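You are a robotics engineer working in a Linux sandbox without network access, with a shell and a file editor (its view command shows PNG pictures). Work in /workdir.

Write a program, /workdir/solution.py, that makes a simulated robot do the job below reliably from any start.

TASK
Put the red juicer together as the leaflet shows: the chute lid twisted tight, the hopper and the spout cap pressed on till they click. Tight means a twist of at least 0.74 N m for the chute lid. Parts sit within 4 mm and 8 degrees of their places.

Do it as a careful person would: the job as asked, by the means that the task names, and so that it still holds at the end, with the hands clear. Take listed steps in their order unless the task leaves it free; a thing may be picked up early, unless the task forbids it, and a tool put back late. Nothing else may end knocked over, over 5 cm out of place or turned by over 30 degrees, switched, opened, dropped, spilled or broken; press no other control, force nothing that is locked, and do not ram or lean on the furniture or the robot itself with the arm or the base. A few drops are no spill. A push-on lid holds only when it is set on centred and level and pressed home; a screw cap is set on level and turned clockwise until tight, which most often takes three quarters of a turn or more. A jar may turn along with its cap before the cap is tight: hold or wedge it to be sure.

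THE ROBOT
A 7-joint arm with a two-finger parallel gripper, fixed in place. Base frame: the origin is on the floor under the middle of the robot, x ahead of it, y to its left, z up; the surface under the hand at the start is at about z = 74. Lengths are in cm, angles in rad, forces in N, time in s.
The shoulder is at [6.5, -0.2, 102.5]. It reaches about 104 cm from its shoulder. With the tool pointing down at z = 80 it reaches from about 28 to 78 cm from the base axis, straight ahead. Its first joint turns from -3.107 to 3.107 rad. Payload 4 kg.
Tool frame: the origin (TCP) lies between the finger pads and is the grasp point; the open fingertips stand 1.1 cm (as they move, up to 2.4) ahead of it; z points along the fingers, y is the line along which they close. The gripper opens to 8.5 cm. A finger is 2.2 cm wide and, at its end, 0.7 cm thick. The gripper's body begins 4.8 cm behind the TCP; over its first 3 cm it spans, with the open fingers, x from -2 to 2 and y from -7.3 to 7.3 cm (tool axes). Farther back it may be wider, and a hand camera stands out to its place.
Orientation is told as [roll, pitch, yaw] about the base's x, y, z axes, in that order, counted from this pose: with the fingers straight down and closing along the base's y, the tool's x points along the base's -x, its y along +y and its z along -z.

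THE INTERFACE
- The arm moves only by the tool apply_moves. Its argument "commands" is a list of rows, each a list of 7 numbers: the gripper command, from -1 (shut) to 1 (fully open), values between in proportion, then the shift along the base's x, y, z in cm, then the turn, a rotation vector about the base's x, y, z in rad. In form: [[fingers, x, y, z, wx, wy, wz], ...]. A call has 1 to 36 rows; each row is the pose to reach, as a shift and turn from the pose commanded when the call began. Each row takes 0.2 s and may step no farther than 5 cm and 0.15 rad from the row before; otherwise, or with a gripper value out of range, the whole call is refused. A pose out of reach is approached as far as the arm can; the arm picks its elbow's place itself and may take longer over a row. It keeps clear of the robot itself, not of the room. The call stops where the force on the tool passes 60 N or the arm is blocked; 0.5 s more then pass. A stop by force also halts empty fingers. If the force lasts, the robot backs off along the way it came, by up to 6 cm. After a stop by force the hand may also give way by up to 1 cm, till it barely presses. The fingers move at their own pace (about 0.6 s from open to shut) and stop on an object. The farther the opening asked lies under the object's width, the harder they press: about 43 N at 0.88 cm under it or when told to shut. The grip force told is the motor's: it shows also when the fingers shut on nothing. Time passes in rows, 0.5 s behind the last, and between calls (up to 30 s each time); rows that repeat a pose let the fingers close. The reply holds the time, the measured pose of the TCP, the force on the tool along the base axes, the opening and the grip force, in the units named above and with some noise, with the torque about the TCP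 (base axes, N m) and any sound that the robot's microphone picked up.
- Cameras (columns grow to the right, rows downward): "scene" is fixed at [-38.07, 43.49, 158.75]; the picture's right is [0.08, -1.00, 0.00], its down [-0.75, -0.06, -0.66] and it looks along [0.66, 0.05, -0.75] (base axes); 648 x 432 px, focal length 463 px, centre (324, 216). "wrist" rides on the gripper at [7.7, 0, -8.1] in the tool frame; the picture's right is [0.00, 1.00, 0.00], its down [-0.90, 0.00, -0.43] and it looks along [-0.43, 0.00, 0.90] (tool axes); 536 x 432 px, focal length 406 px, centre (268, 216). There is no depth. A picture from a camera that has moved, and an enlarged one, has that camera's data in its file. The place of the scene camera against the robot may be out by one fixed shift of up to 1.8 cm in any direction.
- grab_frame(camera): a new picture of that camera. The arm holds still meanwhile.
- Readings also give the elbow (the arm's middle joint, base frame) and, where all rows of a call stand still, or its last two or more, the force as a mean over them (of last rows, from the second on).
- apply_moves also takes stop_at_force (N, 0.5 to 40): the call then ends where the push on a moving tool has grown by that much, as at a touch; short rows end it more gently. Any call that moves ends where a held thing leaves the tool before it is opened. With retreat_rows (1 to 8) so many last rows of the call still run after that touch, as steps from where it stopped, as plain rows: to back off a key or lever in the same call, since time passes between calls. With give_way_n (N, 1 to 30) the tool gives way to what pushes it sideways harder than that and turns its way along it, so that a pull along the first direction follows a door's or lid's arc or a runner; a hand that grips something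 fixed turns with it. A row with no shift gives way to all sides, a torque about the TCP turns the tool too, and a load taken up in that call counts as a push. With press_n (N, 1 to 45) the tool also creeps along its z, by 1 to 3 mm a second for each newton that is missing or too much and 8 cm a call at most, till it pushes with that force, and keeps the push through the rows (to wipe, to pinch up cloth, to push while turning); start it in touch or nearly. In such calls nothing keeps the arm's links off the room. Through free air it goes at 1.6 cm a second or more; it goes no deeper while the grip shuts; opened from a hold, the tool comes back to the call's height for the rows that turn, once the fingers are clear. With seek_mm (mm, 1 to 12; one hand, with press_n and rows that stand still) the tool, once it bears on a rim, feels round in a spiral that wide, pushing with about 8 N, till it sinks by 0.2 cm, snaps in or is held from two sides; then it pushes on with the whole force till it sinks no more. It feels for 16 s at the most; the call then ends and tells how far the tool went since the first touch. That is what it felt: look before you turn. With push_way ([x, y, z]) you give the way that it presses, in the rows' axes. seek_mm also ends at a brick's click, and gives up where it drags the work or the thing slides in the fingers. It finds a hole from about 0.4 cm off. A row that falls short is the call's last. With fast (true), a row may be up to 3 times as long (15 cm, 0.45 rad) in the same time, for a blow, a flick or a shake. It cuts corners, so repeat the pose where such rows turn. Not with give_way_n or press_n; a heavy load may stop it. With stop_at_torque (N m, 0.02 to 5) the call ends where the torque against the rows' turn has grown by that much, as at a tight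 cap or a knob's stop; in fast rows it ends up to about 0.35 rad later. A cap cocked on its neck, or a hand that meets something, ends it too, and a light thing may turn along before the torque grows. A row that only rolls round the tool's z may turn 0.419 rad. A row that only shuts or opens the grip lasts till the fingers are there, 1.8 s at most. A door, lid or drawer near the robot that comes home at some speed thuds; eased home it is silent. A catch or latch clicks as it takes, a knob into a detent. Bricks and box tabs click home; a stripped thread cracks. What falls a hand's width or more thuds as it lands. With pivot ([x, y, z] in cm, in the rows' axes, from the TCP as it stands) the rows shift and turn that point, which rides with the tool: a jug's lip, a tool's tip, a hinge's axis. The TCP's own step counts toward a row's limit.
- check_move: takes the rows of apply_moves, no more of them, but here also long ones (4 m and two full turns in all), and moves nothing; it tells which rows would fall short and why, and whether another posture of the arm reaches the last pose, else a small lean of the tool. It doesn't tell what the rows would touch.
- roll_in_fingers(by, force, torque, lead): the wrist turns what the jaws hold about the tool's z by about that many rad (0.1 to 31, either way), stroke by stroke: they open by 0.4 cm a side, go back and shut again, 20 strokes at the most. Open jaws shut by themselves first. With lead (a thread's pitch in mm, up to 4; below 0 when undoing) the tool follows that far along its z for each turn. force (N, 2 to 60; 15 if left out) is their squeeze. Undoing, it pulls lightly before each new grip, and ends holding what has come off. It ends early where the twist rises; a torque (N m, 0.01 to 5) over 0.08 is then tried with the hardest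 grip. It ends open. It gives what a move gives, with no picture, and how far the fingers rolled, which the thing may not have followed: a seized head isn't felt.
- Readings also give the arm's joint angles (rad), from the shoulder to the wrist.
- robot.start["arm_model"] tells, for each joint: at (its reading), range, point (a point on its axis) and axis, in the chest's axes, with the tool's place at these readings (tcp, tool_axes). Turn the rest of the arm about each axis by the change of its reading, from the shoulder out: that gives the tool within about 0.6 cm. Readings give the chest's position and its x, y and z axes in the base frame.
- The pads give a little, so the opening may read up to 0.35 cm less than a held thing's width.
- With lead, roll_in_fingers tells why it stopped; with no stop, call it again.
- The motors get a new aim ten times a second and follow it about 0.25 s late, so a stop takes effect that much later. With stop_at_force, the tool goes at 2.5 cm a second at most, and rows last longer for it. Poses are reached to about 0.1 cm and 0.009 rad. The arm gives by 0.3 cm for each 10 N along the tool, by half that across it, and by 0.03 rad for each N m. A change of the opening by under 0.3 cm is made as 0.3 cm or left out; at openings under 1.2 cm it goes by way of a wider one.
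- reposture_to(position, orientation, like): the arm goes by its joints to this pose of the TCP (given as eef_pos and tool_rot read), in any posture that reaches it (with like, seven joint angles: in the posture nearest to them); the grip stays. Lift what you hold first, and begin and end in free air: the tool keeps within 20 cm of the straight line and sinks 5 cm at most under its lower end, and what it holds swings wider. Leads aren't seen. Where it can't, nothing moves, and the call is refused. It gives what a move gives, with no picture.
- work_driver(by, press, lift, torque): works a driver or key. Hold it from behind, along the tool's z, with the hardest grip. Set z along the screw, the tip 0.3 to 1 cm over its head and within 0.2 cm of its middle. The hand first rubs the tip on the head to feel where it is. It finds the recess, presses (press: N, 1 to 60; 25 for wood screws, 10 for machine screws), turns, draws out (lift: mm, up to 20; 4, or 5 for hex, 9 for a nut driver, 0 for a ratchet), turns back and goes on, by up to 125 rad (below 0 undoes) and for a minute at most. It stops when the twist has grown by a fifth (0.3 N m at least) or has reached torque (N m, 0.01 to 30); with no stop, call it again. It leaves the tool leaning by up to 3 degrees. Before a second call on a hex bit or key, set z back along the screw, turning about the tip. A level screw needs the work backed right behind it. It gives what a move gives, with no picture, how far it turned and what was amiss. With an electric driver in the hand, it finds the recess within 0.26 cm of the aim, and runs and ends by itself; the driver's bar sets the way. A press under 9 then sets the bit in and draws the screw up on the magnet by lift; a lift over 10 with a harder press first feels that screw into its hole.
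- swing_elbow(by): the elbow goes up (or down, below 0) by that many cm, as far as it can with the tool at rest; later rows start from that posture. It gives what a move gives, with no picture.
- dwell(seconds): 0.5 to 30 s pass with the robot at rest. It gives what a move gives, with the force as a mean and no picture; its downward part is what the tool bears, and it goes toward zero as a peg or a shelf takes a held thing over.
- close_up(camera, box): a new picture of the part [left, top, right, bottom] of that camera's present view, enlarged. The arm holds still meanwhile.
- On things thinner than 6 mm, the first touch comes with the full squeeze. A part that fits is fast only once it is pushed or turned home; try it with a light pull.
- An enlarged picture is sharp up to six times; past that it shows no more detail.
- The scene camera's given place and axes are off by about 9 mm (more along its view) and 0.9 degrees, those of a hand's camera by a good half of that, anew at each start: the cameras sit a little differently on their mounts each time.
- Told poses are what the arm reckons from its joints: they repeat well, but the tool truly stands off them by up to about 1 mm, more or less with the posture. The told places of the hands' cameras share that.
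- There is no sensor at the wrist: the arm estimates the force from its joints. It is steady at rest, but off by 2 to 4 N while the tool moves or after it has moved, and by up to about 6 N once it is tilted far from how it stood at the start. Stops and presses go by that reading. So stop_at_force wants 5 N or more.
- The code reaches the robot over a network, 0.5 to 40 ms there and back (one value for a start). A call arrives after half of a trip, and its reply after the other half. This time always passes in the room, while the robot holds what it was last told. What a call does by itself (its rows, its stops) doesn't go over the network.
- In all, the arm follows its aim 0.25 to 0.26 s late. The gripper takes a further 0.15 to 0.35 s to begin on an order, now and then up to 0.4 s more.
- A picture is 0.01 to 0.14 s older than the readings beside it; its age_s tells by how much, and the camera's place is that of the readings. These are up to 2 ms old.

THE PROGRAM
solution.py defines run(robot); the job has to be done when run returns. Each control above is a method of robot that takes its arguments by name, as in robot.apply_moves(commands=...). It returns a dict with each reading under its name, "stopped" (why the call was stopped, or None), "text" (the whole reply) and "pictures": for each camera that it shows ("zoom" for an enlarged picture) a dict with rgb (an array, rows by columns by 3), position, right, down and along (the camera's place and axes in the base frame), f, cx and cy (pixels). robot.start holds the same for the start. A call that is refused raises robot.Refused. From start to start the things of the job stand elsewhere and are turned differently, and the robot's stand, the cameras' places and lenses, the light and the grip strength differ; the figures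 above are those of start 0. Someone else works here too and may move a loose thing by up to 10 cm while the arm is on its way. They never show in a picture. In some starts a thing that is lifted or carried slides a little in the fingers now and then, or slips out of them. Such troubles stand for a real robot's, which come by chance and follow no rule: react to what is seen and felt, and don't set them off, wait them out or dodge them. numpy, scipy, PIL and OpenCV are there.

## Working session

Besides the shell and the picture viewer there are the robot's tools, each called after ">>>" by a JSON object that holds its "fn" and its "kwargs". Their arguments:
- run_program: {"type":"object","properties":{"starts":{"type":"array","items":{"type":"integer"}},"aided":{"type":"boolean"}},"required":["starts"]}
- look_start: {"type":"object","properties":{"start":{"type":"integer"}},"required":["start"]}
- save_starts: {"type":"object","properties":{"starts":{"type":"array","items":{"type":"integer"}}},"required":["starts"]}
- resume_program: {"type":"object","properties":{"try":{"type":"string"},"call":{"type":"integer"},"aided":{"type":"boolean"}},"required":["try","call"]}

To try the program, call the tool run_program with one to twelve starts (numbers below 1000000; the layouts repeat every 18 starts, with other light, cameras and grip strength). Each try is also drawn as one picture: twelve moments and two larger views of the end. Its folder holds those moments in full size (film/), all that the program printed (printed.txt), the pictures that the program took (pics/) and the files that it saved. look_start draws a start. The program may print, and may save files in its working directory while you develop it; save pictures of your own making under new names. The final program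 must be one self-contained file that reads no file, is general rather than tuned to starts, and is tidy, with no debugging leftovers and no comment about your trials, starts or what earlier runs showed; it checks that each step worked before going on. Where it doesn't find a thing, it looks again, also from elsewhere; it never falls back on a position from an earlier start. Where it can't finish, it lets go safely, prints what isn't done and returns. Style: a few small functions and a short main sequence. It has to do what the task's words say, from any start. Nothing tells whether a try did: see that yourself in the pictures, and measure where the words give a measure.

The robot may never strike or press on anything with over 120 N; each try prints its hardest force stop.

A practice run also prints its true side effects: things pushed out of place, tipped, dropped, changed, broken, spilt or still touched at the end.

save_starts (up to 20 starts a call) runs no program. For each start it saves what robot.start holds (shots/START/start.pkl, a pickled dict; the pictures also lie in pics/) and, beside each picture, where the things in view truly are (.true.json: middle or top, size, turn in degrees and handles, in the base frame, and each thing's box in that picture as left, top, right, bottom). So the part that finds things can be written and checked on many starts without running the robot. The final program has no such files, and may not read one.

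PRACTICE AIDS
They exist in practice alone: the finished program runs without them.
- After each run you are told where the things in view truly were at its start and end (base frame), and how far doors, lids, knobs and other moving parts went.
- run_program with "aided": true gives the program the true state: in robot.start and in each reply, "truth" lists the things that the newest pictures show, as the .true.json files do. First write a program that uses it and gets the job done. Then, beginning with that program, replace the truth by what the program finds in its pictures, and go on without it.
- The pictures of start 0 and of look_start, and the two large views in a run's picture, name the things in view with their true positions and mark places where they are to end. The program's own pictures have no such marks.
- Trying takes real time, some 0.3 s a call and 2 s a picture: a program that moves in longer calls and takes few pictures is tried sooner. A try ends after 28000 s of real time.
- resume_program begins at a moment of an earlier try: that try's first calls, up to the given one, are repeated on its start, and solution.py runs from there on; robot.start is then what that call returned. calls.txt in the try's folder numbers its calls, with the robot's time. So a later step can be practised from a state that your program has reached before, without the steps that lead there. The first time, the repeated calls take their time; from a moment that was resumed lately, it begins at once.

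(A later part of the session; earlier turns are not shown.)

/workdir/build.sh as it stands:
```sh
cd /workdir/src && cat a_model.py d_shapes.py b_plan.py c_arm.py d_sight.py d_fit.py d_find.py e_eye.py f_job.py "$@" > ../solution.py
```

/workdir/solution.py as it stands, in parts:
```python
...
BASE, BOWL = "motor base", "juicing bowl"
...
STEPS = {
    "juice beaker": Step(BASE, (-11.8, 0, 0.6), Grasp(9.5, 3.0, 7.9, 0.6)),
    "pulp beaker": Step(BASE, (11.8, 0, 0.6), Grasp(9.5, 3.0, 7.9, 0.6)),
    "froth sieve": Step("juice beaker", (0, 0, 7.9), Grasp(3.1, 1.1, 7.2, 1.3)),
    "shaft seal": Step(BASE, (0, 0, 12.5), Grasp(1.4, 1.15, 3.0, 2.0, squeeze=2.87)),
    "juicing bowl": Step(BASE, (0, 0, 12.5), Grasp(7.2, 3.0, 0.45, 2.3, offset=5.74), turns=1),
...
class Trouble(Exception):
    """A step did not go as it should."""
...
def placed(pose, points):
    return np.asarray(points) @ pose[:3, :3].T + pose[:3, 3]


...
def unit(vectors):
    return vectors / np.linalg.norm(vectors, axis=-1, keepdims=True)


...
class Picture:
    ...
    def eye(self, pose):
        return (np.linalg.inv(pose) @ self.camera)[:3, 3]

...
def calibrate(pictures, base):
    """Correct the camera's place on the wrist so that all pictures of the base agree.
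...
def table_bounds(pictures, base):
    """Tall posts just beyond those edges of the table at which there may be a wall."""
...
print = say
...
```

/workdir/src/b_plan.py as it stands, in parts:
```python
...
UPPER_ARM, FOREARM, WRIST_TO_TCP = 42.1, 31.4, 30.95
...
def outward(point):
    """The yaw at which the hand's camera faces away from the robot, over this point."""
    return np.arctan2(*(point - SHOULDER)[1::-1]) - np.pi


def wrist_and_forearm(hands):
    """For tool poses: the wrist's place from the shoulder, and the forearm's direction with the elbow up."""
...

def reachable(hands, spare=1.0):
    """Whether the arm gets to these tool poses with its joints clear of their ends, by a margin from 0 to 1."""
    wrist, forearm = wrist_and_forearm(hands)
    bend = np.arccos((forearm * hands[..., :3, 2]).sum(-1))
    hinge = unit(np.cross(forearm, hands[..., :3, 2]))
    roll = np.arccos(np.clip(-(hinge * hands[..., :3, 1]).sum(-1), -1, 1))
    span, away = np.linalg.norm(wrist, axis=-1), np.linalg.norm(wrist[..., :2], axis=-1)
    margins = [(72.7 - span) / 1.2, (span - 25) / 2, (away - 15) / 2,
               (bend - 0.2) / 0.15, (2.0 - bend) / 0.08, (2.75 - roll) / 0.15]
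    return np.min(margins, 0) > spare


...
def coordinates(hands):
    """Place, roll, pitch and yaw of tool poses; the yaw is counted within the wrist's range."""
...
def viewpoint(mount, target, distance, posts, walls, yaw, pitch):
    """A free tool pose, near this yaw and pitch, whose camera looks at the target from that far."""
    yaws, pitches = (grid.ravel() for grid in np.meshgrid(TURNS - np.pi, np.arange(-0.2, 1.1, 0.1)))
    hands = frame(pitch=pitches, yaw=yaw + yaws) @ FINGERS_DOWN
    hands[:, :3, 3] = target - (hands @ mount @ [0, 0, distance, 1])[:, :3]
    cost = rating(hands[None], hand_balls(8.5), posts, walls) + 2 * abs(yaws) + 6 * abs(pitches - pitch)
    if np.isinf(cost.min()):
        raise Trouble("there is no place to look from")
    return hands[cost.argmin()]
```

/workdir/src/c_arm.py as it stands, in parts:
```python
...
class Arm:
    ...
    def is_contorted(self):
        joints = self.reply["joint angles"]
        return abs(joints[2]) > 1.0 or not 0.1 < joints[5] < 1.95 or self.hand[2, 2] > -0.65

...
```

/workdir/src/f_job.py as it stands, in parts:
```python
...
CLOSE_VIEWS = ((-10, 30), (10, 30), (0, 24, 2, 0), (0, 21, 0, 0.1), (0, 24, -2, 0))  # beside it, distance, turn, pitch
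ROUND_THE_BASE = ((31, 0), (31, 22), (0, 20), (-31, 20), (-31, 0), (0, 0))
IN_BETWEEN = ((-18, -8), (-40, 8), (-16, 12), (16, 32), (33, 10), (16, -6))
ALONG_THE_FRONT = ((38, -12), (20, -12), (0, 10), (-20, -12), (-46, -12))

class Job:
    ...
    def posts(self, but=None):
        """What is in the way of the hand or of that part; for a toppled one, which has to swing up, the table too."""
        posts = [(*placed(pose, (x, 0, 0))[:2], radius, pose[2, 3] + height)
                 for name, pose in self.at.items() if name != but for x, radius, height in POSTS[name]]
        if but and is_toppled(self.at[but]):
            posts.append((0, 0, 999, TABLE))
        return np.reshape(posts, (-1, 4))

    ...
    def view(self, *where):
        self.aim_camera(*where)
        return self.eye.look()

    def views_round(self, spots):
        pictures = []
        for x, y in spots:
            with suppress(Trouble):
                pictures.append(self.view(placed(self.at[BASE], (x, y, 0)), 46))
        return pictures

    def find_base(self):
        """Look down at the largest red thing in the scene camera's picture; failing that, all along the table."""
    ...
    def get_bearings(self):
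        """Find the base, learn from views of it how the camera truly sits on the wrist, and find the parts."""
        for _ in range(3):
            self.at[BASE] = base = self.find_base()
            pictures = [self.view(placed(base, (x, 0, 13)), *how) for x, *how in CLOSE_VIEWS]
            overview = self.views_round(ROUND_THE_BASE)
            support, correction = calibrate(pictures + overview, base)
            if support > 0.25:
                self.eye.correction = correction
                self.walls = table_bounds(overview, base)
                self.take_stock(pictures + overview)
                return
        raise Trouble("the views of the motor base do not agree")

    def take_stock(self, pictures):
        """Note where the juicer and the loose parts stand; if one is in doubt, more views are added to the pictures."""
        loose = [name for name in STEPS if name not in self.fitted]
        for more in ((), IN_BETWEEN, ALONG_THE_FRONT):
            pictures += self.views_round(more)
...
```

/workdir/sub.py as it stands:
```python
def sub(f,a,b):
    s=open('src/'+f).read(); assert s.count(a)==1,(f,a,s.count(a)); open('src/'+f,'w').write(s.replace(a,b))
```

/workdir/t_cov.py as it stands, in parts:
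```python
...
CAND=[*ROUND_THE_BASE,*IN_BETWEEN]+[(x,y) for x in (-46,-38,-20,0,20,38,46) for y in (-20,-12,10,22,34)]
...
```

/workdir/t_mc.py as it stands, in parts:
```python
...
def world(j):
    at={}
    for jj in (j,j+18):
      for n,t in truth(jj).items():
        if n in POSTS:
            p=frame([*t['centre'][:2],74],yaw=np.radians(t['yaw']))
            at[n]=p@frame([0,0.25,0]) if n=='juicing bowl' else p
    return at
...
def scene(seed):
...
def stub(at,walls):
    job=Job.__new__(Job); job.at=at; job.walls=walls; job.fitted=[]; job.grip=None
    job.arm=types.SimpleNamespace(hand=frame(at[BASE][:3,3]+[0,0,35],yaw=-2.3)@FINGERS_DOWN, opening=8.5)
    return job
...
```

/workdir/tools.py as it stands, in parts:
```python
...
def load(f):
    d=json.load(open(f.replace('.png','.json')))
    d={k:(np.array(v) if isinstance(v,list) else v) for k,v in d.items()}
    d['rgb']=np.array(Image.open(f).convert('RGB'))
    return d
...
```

```bash
cd /workdir && sed -n 1,119p runs/037_start102/log.txt | grep -v "   part\|   fit" | cut -c1-300 | sed -e 's/F \[[^]]*\] T \[[^]]*\]//' | tail -62; grep -E "part |juicer" runs/037_start102/log.txt | sed -n 28,41p
```

```text
 #14 apply 21 [32.19, 46.93, 100.27] [0.003, 0.009, -0.124]  w 8.52 0.0 q 0.8 0.6 -0.5 1.2 0.3 1.4 1.8 el [23.5, 17.09, 136.7] 
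 #15 apply 1 [32.15, 46.92, 100.43] [-0.003, -0.005, -0.128]  w 8.52 0.1 q 0.8 0.6 -0.5 1.2 0.3 1.4 1.8 el [23.2, 17.3, 136.81] 
 #16 picture 6 run get_bearings view look
 #17 apply 19 [34.92, 46.84, 97.73] [0.002, 0.099, -2.122]  w 8.52 0.0 q 1.0 0.6 -0.0 1.3 0.0 1.2 0.0 el [18.09, 18.41, 138.28] 
 #18 picture 7 run get_bearings view look
 #19 apply 19 [36.24, 44.45, 100.35] [-0.002, 0.003, 2.162]  w 8.52 0.1 q 1.2 0.6 0.5 1.2 -0.3 1.4 -1.8 el [14.49, 22.4, 137.1] 
 #20 picture 8 run get_bearings view look
 #21 apply 17 [63.94, 41.2, 109.28] [0.005, 0.398, -2.519]  w 8.52 0.0 q 0.7 0.7 0.1 0.7 -0.1 1.3 0.0 el [28.39, 16.62, 133.98] 
 #22 picture 9 get_bearings views_round view look
 #23 apply 5 [62.46, 57.68, 108.25] [-0.002, 0.604, -2.351]  w 8.52 0.1 q 0.8 0.9 0.1 0.6 -0.1 1.1 0.0 el [28.29, 22.78, 129.91] 
 #24 picture 10 get_bearings views_round view look
 #25 apply 8 [36.86, 64.71, 109.37] [0.002, 0.398, -2.01]  w 8.52 0.1 q 1.1 0.7 0.0 0.7 -0.0 1.3 0.0 el [18.5, 25.71, 133.41] 
 #26 apply 1 [36.78, 64.81, 109.34] [0.002, 0.4, -2.012]  w 8.52 0.0 q 1.1 0.7 0.0 0.7 -0.0 1.3 0.0 el [18.5, 25.71, 133.41] 
 #27 picture 11 get_bearings views_round view look
 #28 apply 9 [6.91, 68.91, 109.34] [-0.005, 0.401, -1.592]  w 8.52 0.1 q 1.5 0.7 -0.1 0.9 0.1 1.2 -0.0 el [7.89, 25.4, 135.89] 
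 #29 apply 1 [6.92, 69.03, 109.18] [0.002, 0.402, -1.578]  w 8.52 0.1 q 1.5 0.7 -0.1 0.9 0.1 1.2 -0.0 el [7.89, 25.6, 135.81] 
 #30 apply 1 [6.86, 69.0, 109.36] [0.002, 0.398, -1.585]  w 8.52 0.1 q 1.5 0.7 -0.1 0.8 0.1 1.2 -0.0 el [7.8, 25.71, 135.81] 
 #31 picture 12 get_bearings views_round view look
 #32 apply 6 [4.15, 49.09, 109.3] [-0.002, 0.407, -1.538]  w 8.52 0.1 q 1.4 0.2 -0.3 1.6 0.1 1.0 -0.1 el [7.7, 6.2, 144.1] 
 #33 apply 1 [4.14, 49.2, 109.34] [-0.002, 0.396, -1.529]  w 8.52 0.0 q 1.4 0.2 -0.3 1.6 0.1 1.0 -0.0 el [7.79, 6.59, 144.0] 
 #34 picture 13 get_bearings views_round view look
 #35 apply 9 [33.94, 45.07, 109.33] [-0.002, 0.398, -2.119]  w 8.52 0.1 q 1.0 0.2 -0.0 1.5 0.0 1.0 0.0 el [12.0, 8.21, 143.29] 
 #36 apply 1 [33.81, 45.08, 109.35] [0.0, 0.398, -2.128]  w 8.52 0.0 q 1.0 0.2 -0.0 1.5 0.0 1.0 -0.0 el [11.9, 8.1, 143.3] 
 #37 picture 14 get_bearings views_round view look
   calibrated 0.40 [ 0.24 -0.06  1.08]
   juicer miss [-0.01 -0.05  0.05] yaw 0 tilt 0
 #38 apply 6 [15.72, 39.14, 109.33] [0.001, 0.398, -1.815]  w 8.52 0.0 q 1.1 -0.1 -0.2 1.8 -0.0 1.0 0.0 el [5.38, -2.39, 144.5] 
 #39 picture 15 take_stock views_round view look
 #40 apply 8 [-2.79, 58.25, 109.33] [0.005, 0.403, -1.42]  w 8.52 0.1 q 1.5 0.4 -0.3 1.3 0.2 1.1 -0.1 el [7.65, 16.21, 141.29] 
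 #41 picture 16 take_stock views_round view look
 #42 apply 7 [20.72, 58.71, 109.24] [-0.003, 0.402, -1.815]  w 8.52 0.1 q 1.2 0.4 -0.2 1.2 0.1 1.1 -0.1 el [13.1, 16.11, 140.69] 
 #43 apply 1 [20.75, 58.58, 109.39] [-0.003, 0.402, -1.815]  w 8.52 0.0 q 1.2 0.4 -0.2 1.2 0.1 1.1 -0.1 el [12.99, 15.89, 140.78] 
 #44 apply 1 [20.77, 58.74, 109.24] [-0.002, 0.393, -1.822]  w 8.52 0.0 q 1.2 0.4 -0.2 1.2 0.1 1.1 -0.1 el [13.0, 16.31, 140.61] 
 #45 apply 1 [20.76, 58.6, 109.38] [0.005, 0.403, -1.819]  w 8.52 0.0 q 1.2 0.4 -0.2 1.2 0.1 1.1 -0.1 el [12.81, 15.89, 140.79] 
 #46 picture 17 take_stock views_round view look
 #47 apply 10 [51.06, 67.98, 108.25] [0.002, 0.599, -2.147]  w 8.52 0.1 q 1.0 0.9 -0.1 0.5 0.1 1.1 -0.0 el [25.6, 26.89, 128.31] 
 #48 apply 1 [50.95, 68.06, 108.25] [0.003, 0.599, -2.155]  w 8.52 0.0 q 1.0 0.9 -0.1 0.5 0.1 1.1 -0.0 el [25.38, 27.01, 128.29] 
 #49 picture 18 take_stock views_round view look
 #50 apply 8 [65.2, 47.76, 108.93] [-0.009, 0.501, -2.464]  w 8.52 0.0 q 0.7 0.8 -0.1 0.6 0.0 1.2 -0.0 el [30.29, 17.79, 131.9] 
 #51 apply 1 [65.19, 47.69, 108.99] [0.004, 0.503, -2.465]  w 8.52 0.2 q 0.7 0.8 -0.1 0.6 0.1 1.2 -0.0 el [29.99, 17.9, 132.01] 
 #52 picture 19 take_stock views_round view look
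 #53 apply 6 [48.78, 36.66, 109.44] [-0.001, 0.401, -2.428]  w 8.52 0.1 q 0.7 0.3 -0.1 1.4 0.0 1.0 -0.0 el [16.79, 7.69, 142.41] 
 #54 apply 1 [48.76, 36.58, 109.24] [-0.002, 0.401, -2.437]  w 8.52 0.0 q 0.7 0.3 -0.1 1.4 0.0 1.0 -0.0 el [16.69, 7.7, 142.39] 
 #55 apply 1 [48.76, 36.56, 109.27] [0.005, 0.394, -2.433]  w 8.52 0.0 q 0.7 0.3 -0.1 1.4 0.0 1.0 -0.0 el [16.81, 7.8, 142.4] 
 #56 picture 20 take_stock views_round view look
   juicer miss [-0.01 -0.05  0.05] yaw 0 tilt 0
 #57 apply 7 [69.33, 27.82, 109.32] [-0.007, 0.398, -2.728]  w 8.52 0.1 q 0.4 0.7 0.0 0.8 -0.0 1.2 0.0 el [29.7, 10.1, 135.68] 
 #58 picture 21 take_stock views_round view look
 #59 apply 6 [51.63, 30.23, 109.37] [0.003, 0.41, -2.557]  w 8.52 0.1 q 0.6 0.3 -0.0 1.5 0.0 1.0 -0.0 el [15.99, 5.6, 142.99] 
 #60 apply 1 [51.66, 30.34, 109.25] [0.0, 0.395, -2.55]  w 8.52 0.1 q 0.6 0.3 -0.0 1.4 0.0 1.0 -0.0 el [16.49, 5.81, 142.79] 
 #61 apply 1 [51.68, 30.23, 109.37] [-0.002, 0.395, -2.56]  w 8.52 0.0 q 0.6 0.3 -0.0 1.4 0.0 1.0 -0.0 el [16.39, 5.82, 142.81] 
 #62 picture 22 take_stock views_round view look
 #63 apply 9 [35.86, 54.44, 109.35] [0.005, 0.398, -2.074]  w 8.52 0.0 q 0.9 0.5 -0.2 1.2 0.1 1.1 -0.1 el [17.62, 15.11, 139.99] 
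 #64 picture 23 take_stock views_round view look
 #65 apply 9 [13.29, 35.48, 109.3] [0.002, 0.408, -1.773]  w 8.52 0.0 q 0.9 -0.2 -0.4 1.9 -0.1 1.0 0.1 el [2.01, -6.11, 143.9] 
 #66 apply 1 [13.28, 35.45, 109.28] [0.0, 0.396, -1.765]  w 8.52 0.1 q 0.9 -0.2 -0.4 1.9 -0.1 1.0 0.1 el [2.21, -5.79, 144.02] 
 #67 apply 1 [13.29, 35.55, 109.38] [0.0, 0.396, -1.773]  w 8.52 0.0 q 0.9 -0.2 -0.4 1.9 -0.1 1.0 0.1 el [2.21, -5.79, 144.02] 
 #68 apply 1 [13.3, 35.52, 109.28] [-0.002, 0.405, -1.773]  w 8.52 0.0 q 0.9 -0.2 -0.4 1.9 -0.1 1.0 0.1 el [2.0, -6.01, 143.9] 
 #69 picture 24 take_stock views_round view look
 #70 apply 8 [-6.23, 38.68, 109.29] [-0.003, 0.402, -1.29]  w 8.52 0.1 q 2.6 -0.1 0.7 1.9 0.1 1.0 -0.1 el [9.19, -1.22, 144.39] ["out of reach, approached as far as the arm can: row 7 (row 7: the arm would meet the robot's body; short by 2.1 cm and 0.052 rad)
 #71 swing 10 [-6.19, 38.68, 109.29] [-0.005, 0.402, -1.291]  w 8.52 0.1 q 2.6 -0.1 0.7 1.9 0.1 1.0 -0.1 el [9.31, -1.19, 144.4] ['out of reach, approached as far as the arm can: row 1']
   juicer miss [-0.01 -0.05  0.05] yaw 0 tilt 0
   juicer miss [-0.01 -0.05  0.05] yaw 0 tilt 0
   part juice beaker 0.46 miss [-0.07 -0.03 -0.05] yaw 0 tilt 0
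   part pulp beaker 0.66 miss [-0.05 -0.03 -0.05] yaw 0 tilt 0
   part froth sieve 0.62 miss [ 0.02 -0.05  0.05] yaw 0 tilt 0
   part shaft seal 0.67 miss [-0.03 -0.04  0.  ] yaw 0 tilt 0
   part juicing bowl 0.61 miss [-0.01 -0.04  0.  ] yaw -0 tilt 0
   part spout cap 0.63 miss [-0.08  0.    0.05] yaw 0 tilt 0
   part wiper cage 0.62 miss [-0.03  0.01  0.  ] yaw -0 tilt 0
   part cone strainer 0.50 miss [-0.05  0.01  0.  ] yaw 0 tilt 0
   part screw auger 0.66 miss [-0.03 -0.03  0.  ] yaw 0 tilt 0
   part chute lid 0.63 miss [ 0.05 -0.09  0.  ] yaw 0 tilt 0
   part feed hopper 0.58 miss [-0.02 -0.07  0.  ] yaw 0 tilt 0
   part food pusher 0.56 miss [-0.06 -0.06  0.  ] yaw 0 tilt 0
   juicer None
```

```bash
cd /workdir && grep -nE "repos|Trying" runs/037_start102/log.txt | cut -c1-260 | sed -e 's/F \[[^]]*\] T \[[^]]*\]//'; awk '/#92 picture/{f=1} f' runs/037_start102/log.txt | grep -v "   part\|   fit\|picture" | cut -c1-250 | sed -e 's/F \[[^]]*\] T \[[^]]*\]//' | sed -n 14,40p
```

```text
4: #4 repos [27.211320798042728, 36.25023958544991, 117.5] [0, 0, np.float64(-2.1002147272954264)] [np.float64(1.0413779262943668), 0.25, 0, 1.15, 0, 1.75, 0] [27.22, 36.27, 117.42] [0.003, -0.003, -2.103]  w 8.52 0.0 q
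125:Trying again: the arm does not get there.
207:Trying again: the arm does not get there.
285:Trying again: the arm does not get there.
367:Trying again: the arm does not get there.
447:Trying again: the arm does not get there.
 #110 apply 1 [69.28, 27.93, 109.44] [0.002, 0.405, -2.725]  w 8.52 0.0 q 0.5 0.7 0.1 0.9 -0.1 1.2 0.0 el [29.29, 10.79, 135.92] 
 #111 apply 1 [69.42, 27.91, 109.15] [-0.001, 0.394, -2.726]  w 8.52 0.0 q 0.5 0.7 0.1 0.8 -0.1 1.2 0.0 el [29.69, 10.8, 135.59] 
 #112 apply 1 [69.29, 27.91, 109.43] [0.002, 0.403, -2.725]  w 8.52 0.1 q 0.5 0.7 0.1 0.9 -0.1 1.2 0.0 el [29.3, 10.81, 135.8] 
 #114 apply 6 [51.75, 30.31, 109.25] [0.002, 0.401, -2.557]  w 8.52 0.1 q 0.6 0.3 0.0 1.5 -0.0 1.0 0.0 el [16.01, 6.21, 142.9] 
 #115 apply 1 [51.72, 30.3, 109.35] [0.002, 0.399, -2.557]  w 8.52 0.1 q 0.6 0.3 0.0 1.4 -0.0 1.0 0.0 el [16.01, 6.21, 142.9] 
 #117 apply 9 [35.8, 54.5, 109.25] [-0.005, 0.398, -2.072]  w 8.52 0.1 q 1.0 0.5 -0.1 1.2 0.1 1.1 -0.0 el [16.89, 15.48, 140.1] 
 #118 apply 1 [35.83, 54.48, 109.33] [0.004, 0.403, -2.066]  w 8.52 0.2 q 1.0 0.5 -0.1 1.2 0.1 1.1 -0.0 el [16.81, 15.4, 140.09] 
 #120 apply 9 [13.26, 35.38, 109.35] [-0.004, 0.403, -1.773]  w 8.52 0.1 q 1.0 -0.2 -0.3 1.9 -0.1 1.0 0.1 el [2.71, -6.2, 144.01] 
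 #121 apply 1 [13.41, 35.49, 109.38] [-0.005, 0.398, -1.777]  w 8.52 0.0 q 1.0 -0.2 -0.3 1.9 -0.1 1.0 0.1 el [2.8, -6.01, 144.03] 
 #122 apply 1 [13.28, 35.55, 109.28] [0.004, 0.401, -1.773]  w 8.52 0.0 q 1.0 -0.2 -0.3 1.9 -0.1 1.0 0.1 el [2.8, -6.01, 144.03] 
 #124 apply 8 [-6.21, 38.65, 109.26] [0.003, 0.396, -1.286]  w 8.52 0.0 q 2.7 -0.1 0.7 1.9 0.1 1.0 -0.1 el [9.5, -0.91, 144.41] ["out of reach, approached as far as the arm can: row 7 (row 7: the arm would meet
 #125 swing 10 [-6.19, 38.65, 109.27] [0.0, 0.396, -1.288]  w 8.52 0.0 q 2.7 -0.1 0.7 1.9 0.1 1.0 -0.1 el [9.51, -1.0, 144.4] ['out of reach, approached as far as the arm can: row 1']
   juicer miss [ 0.01 -0.04  0.05] yaw 0 tilt 0
 #126 apply 20 [-2.81, 39.44, 101.34] [0.005, 0.373, -1.358]  w 4.51 0.1 q 2.6 0.0 0.8 2.0 -0.0 0.7 0.0 el [5.6, 1.08, 144.5] ["out of reach, approached as far as the arm can: row 4 (row 4: the arm would meet t
 #127 swing 10 [-2.84, 39.44, 101.35] [0.005, 0.373, -1.358]  w 4.51 0.0 q 2.6 0.0 0.8 2.0 -0.0 0.7 0.0 el [5.6, 1.08, 144.5] ['out of reach, approached as far as the arm can: row 1']
 #128 apply 3 [-2.84, 39.44, 101.36] [0.005, 0.373, -1.358]  w 3.12 0.0 q 2.6 0.0 0.8 2.0 -0.0 0.7 0.0 el [5.6, 1.08, 144.5] ['mean force: [0.78, -1.68, -0.48]']
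 #129 apply 7 [-2.34, 36.93, 110.48] [0.005, 0.373, -1.358]  w 3.12 0.0 q 2.6 -0.2 0.6 1.9 0.2 1.0 -0.2 el [11.61, -2.91, 144.1] 
Trying again: the arm does not get there.
 #130 apply 3 [-2.34, 36.95, 110.47] [0.005, 0.373, -1.358]  w 8.52 0.1 q 2.6 -0.2 0.6 1.9 0.2 1.0 -0.2 el [11.61, -2.91, 144.1] ['mean force: [0.89, -1.6, -0.18]']
 #131 apply 8 [-2.14, 36.1, 116.2] [0.005, 0.373, -1.358]  w 8.52 0.1 q 2.7 -0.2 0.7 1.7 0.2 1.2 -0.2 el [13.99, -3.21, 143.69] ["out of reach, approached as far as the arm can: row 5 (row 5: the arm would meet
 #132 apply 21 [46.18, 39.25, 109.45] [-0.005, 0.396, -2.219]  w 8.52 0.2 q 3.1 -0.7 1.6 1.4 0.9 1.3 -0.5 el [33.7, -1.12, 134.21] ['out of reach, approached as far as the arm can: row 16 (row 16: joint 1 at it
 #133 swing 10 [46.11, 39.24, 109.44] [-0.004, 0.396, -2.217]  w 8.52 0.1 q 3.1 -0.7 1.6 1.4 0.9 1.3 -0.4 el [32.8, -1.01, 134.9] ['out of reach, approached as far as the arm can: row 1']
 #134 apply 8 [46.41, 39.3, 109.39] [-0.009, 0.402, -2.229]  w 8.52 0.0 q 3.1 -0.7 1.7 1.4 0.8 1.3 -0.4 el [32.2, -1.0, 135.4] ['out of reach, approached as far as the arm can: row 1 (row 1: joint 1 at its en
 #135 swing 10 [46.4, 39.3, 109.4] [-0.009, 0.402, -2.229]  w 8.52 0.1 q 3.1 -0.7 1.7 1.4 0.8 1.3 -0.4 el [32.21, -1.01, 135.49] ['out of reach, approached as far as the arm can: row 1']
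 #136 apply 8 [46.4, 39.4, 109.48] [-0.009, 0.402, -2.229]  w 8.52 0.1 q 3.1 -0.7 1.7 1.4 0.8 1.3 -0.4 el [32.2, -0.89, 135.5] ['out of reach, approached as far as the arm can: row 1 (row 1: joint 1 at its en
 #137 swing 10 [46.39, 39.4, 109.49] [-0.009, 0.402, -2.229]  w 8.52 0.0 q 3.1 -0.7 1.7 1.4 0.8 1.3 -0.4 el [32.2, -0.89, 135.5] ['out of reach, approached as far as the arm can: row 1']
 #138 apply 14 [46.29, 39.56, 109.5] [-0.009, 0.402, -2.229]  w 8.52 0.0 q 3.1 -0.7 1.7 1.4 0.8 1.3 -0.4 el [32.09, -0.79, 135.5] ['out of reach, approached as far as the arm can: row 1 (row 1: joint 1 at its
```

```bash
cd /workdir && cat > /tmp/e5.py <<'EOF'
from sub import sub
sub('b_plan.py', '''def reachable(hands, spare=1.0):''', '''def elbow_ahead(hands):
    """How far the elbow stands ahead of the shoulder. Right over it, the first joints wind up."""
    wrist, forearm = wrist_and_forearm(hands)
    return ((wrist - FOREARM * forearm) * unit(wrist * [1, 1, 0])).sum(-1)


def reachable(hands, spare=1.0):''')
sub('b_plan.py', '''    if np.isinf(cost.min()):''', '''    cost += 0.4 * (6 - np.nan_to_num(elbow_ahead(hands))).clip(0)
    if np.isinf(cost.min()):'''.replace("np.nan_to_num(elbow_ahead(hands))", "elbow_ahead(hands)"))
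sub('c_arm.py', 'abs(joints[2]) > 1.0', 'abs(joints[2]) > 0.6')
sub('f_job.py', '''            self.at[BASE] = base = self.find_base()
            pictures = [self.view(placed(base, (x, 0, 13)), *how) for x, *how in CLOSE_VIEWS]
            overview = self.views_round(ROUND_THE_BASE)
            support, correction = calibrate(pictures + overview, base)
            if support > 0.25:
                self.eye.correction = correction
                self.walls = table_bounds(overview, base)
                self.take_stock(pictures + overview)
                return
        raise Trouble("the views of the motor base do not agree")
''', '''            try:
                self.at[BASE] = base = self.find_base()
                pictures = [self.view(placed(base, (x, 0, 13)), *how) for x, *how in CLOSE_VIEWS]
                overview = self.views_round(ROUND_THE_BASE)
                support, correction = calibrate(pictures + overview, base)
                if support < 0.25:
                    raise Trouble("the views of the motor base do not agree")
                self.eye.correction = correction
                self.walls = table_bounds(overview, base)
                self.take_stock(pictures + overview)
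                return
            except Trouble as trouble:
                print(f"Trying again: {trouble}.")
        raise Trouble("the motor base could not be made out")
''')
sub('f_job.py', '(-20, -12), (-46, -12))', '(-20, -12), (-42, -10))')
EOF
PYTHONPATH=. python /tmp/e5.py && sh build.sh && sed -i 's/^CAND=.*/CAND=[*ROUND_THE_BASE,*IN_BETWEEN,*ALONG_THE_FRONT]/' t_cov.py && export OMP_NUM_THREADS=1 OPENBLAS_NUM_THREADS=1 && python t_cov.py && python - <<'EOF'
import pickle, numpy as np
from solution import STEPS
C,R=pickle.load(open('cov.pkl','rb'))
def bad(idx,k=1): return ((R[:,idx]>0.9).sum(1)<k)
for nm,idx in (('round',list(range(6))),('both',list(range(12))),('all',list(range(17)))):
    print(nm,bad(idx).any(1).mean().round(3),dict(zip(STEPS,bad(idx).sum(0).tolist())))
from t_cov import *
for j in range(18):
    _,walls,_=scene(j); at=world(j); job=stub(at,walls); base=at[BASE]; out=[]
    for x,*how in CLOSE_VIEWS:
        how=(list(how)+[0,0.445][len(how)-1:])
        t=placed(base,(x,0,13)); h=viewpoint(mount,t,how[0],job.posts(),walls,outward(t)+how[1],how[2]); out.append('%.1f'%coordinates(h)[4])
    out.append('|')
    for x,y in CAND:
        t=placed(base,(x,y,0)); h=viewpoint(mount,t,46,job.posts(),walls,outward(t),0.445); out.append('%.1f'%coordinates(h)[4])
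    print(j,*out)
EOF
```

```text
round 0.258 {'juice beaker': 7, 'pulp beaker': 8, 'froth sieve': 0, 'shaft seal': 18, 'juicing bowl': 20, 'spout cap': 30, 'wiper cage': 13, 'cone strainer': 0, 'screw auger': 3, 'chute lid': 1, 'feed hopper': 11, 'food pusher': 10}
both 0.039 {'juice beaker': 0, 'pulp beaker': 0, 'froth sieve': 0, 'shaft seal': 5, 'juicing bowl': 2, 'spout cap': 0, 'wiper cage': 0, 'cone strainer': 0, 'screw auger': 0, 'chute lid': 0, 'feed hopper': 1, 'food pusher': 7}
all 0.0 {'juice beaker': 0, 'pulp beaker': 0, 'froth sieve': 0, 'shaft seal': 0, 'juicing bowl': 0, 'spout cap': 0, 'wiper cage': 0, 'cone strainer': 0, 'screw auger': 0, 'chute lid': 0, 'feed hopper': 0, 'food pusher': 0}
0 0.3 0.2 0.0 0.1 0.0 | 0.3 0.4 0.4 0.5 0.4 0.3 0.3 0.4 0.4 0.4 0.4 0.1 0.5 0.1 0.4 0.3 0.4
1 0.4 0.3 0.0 0.1 0.0 | 0.3 0.4 0.4 0.6 0.4 0.4 0.4 0.5 0.4 0.5 0.4 0.2 0.4 0.1 0.4 0.4 0.4
2 0.4 0.4 0.0 0.1 0.0 | 0.4 0.4 0.4 0.5 0.4 0.4 0.4 0.5 0.4 0.5 0.4 0.3 0.4 0.2 0.4 0.4 0.4
3 0.4 0.3 0.0 0.1 0.0 | 0.3 0.4 0.4 0.6 0.4 0.4 0.4 0.5 0.4 0.5 0.4 0.2 0.4 0.1 0.4 0.4 0.4
4 0.3 0.4 0.0 0.1 0.0 | 0.4 0.5 0.4 0.4 0.4 0.3 0.3 0.4 0.4 0.5 0.4 0.3 0.4 0.2 0.4 0.2 0.4
5 0.4 0.3 0.0 0.1 0.0 | 0.4 0.4 0.4 0.4 0.4 0.3 0.3 0.4 0.4 0.5 0.4 0.3 0.4 0.2 0.4 0.2 0.4
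6 0.4 0.3 0.0 0.1 0.0 | 0.4 0.4 0.4 0.4 0.4 0.3 0.3 0.4 0.4 0.5 0.4 0.3 0.4 0.2 0.4 0.2 0.4
7 0.3 0.1 0.0 0.1 0.0 | 0.2 0.4 0.4 0.4 0.4 0.2 0.3 0.4 0.4 0.4 0.4 0.1 0.5 0.0 0.4 0.3 0.4
8 0.4 0.4 0.0 0.1 0.0 | 0.4 0.5 0.4 0.5 0.4 0.4 0.3 0.4 0.4 0.6 0.4 0.3 0.4 0.2 0.4 0.3 0.4
9 0.4 0.4 0.0 0.1 0.0 | 0.4 0.5 0.4 0.5 0.4 0.4 0.3 0.4 0.4 0.6 0.4 0.4 0.4 0.3 0.4 0.3 0.4
10 0.3 0.3 0.0 0.1 0.0 | 0.4 0.5 0.4 0.4 0.4 0.3 0.2 0.4 0.4 0.5 0.4 0.3 0.4 0.2 0.4 0.2 0.4
11 0.4 0.4 0.0 0.1 0.0 | 0.4 0.5 0.4 0.6 0.4 0.4 0.4 0.5 0.4 0.6 0.4 0.3 0.4 0.2 0.4 0.4 0.4
12 0.4 0.3 0.0 0.1 0.0 | 0.4 0.4 0.4 0.5 0.4 0.3 0.3 0.4 0.4 0.5 0.4 0.2 0.4 0.2 0.4 0.3 0.4
13 0.3 0.2 0.0 0.1 0.0 | 0.3 0.4 0.4 0.5 0.4 0.3 0.3 0.4 0.4 0.4 0.4 0.2 0.4 0.1 0.4 0.3 0.4
14 0.4 0.2 0.0 0.1 0.0 | 0.2 0.4 0.4 0.5 0.4 0.3 0.4 0.5 0.4 0.4 0.4 0.1 0.5 0.0 0.4 0.4 0.4
15 0.3 0.2 0.0 0.1 0.0 | 0.3 0.4 0.4 0.4 0.4 0.2 0.3 0.4 0.4 0.4 0.4 0.1 0.4 0.0 0.4 0.3 0.4
16 0.4 0.4 0.0 0.1 0.0 | 0.4 0.4 0.4 0.6 0.4 0.4 0.4 0.5 0.4 0.5 0.4 0.3 0.4 0.2 0.4 0.4 0.4
17 0.2 0.2 0.0 0.1 0.0 | 0.4 0.4 0.4 0.4 0.4 0.2 0.2 0.4 0.4 0.4 0.4 0.2 0.4 0.1 0.4 0.2 0.4
```

```bash
cd /workdir && sh build.sh dbg.py
```

```text
(no output)
```

>>> {"fn": "resume_program", "kwargs": {"try": "031_start102", "call": 61, "aided": true}}

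```text
start 102: the program ran to its end; ended at 740 s after 370 calls; force stops 0; side effects: none; picture: runs/038_start102/film.png
truly, at the start (base frame, cm): motor base middle [31.1, 39.4, 82.2], turned -41.0 degrees; juice beaker middle [37.3, 60.9, 78.8], turned 140.0 degrees; pulp beaker middle [54.8, 28.8, 78.8], turned 136.0 degrees; froth sieve middle [60.2, 51.5, 75.5], turned 64.0 degrees; shaft seal middle [58.9, 9.7, 74.7], turned -58.0 degrees; juicing bowl middle [9.8, 72.0, 77.6], turned 45.0 degrees; wiper cage middle [16.5, 59.2, 76.5], turned 40.0 degrees; cone strainer middle [26.3, 67.8, 76.8], turned 51.0 degrees; screw auger middle [45.0, 49.6, 78.4], turned -68.0 degrees; food pusher middle [63.8, 19.6, 79.6], turned 83.0 degrees; spout cap middle [7.8, 54.0, 75.0], turned 144.0 degrees; chute lid middle [71.9, 32.2, 79.6], turned 149.0 degrees; feed hopper middle [45.5, 18.5, 76.2], turned 47.0 degrees
truly, at the end (base frame, cm): motor base middle [35.2, 46.2, 82.2], turned -9.0 degrees; juice beaker middle [23.5, 48.0, 79.4], turned 111.0 degrees; pulp beaker middle [46.8, 44.3, 79.4], turned 137.0 degrees; froth sieve middle [23.5, 48.0, 84.1], turned 45.0 degrees; juicing bowl middle [35.1, 46.0, 90.1], turned -8.0 degrees; food pusher middle [35.1, 46.1, 102.7], turned 81.0 degrees; spout cap middle [24.8, 47.6, 90.6], turned 118.0 degrees; chute lid middle [35.1, 46.2, 98.1], turned 55.0 degrees; feed hopper middle [35.1, 46.2, 104.7], turned 47.0 degrees
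truly, parts that move: green tray right inner wall turns from 90 (shut) to 0 (open) degrees: -0 at the start, -0 to -0 on the way, -0 at the end; green tray right wall top turns from 90 (shut) to 0 (open) degrees: -0 at the start, -0 to -0 on the way, -0 at the end; green tray right outer wall turns from 90 (shut) to 0 (open) degrees: 0 at the start, 0 to 0 on the way, 0 at the end; green tray right front ear turns from 90 (shut) to 0 (open) degrees: -0 at the start, -0 to -0 on the way, -0 at the end
   ASIDE screw auger [45.6 51.4] -> [34.6 30.1] miss [-0.06 -0.    0.  ] yaw 0 tilt 0
The juicer is put together.
```

```bash
cd /workdir && sh build.sh dbg.py tight.py
```

```text
(no output)
```

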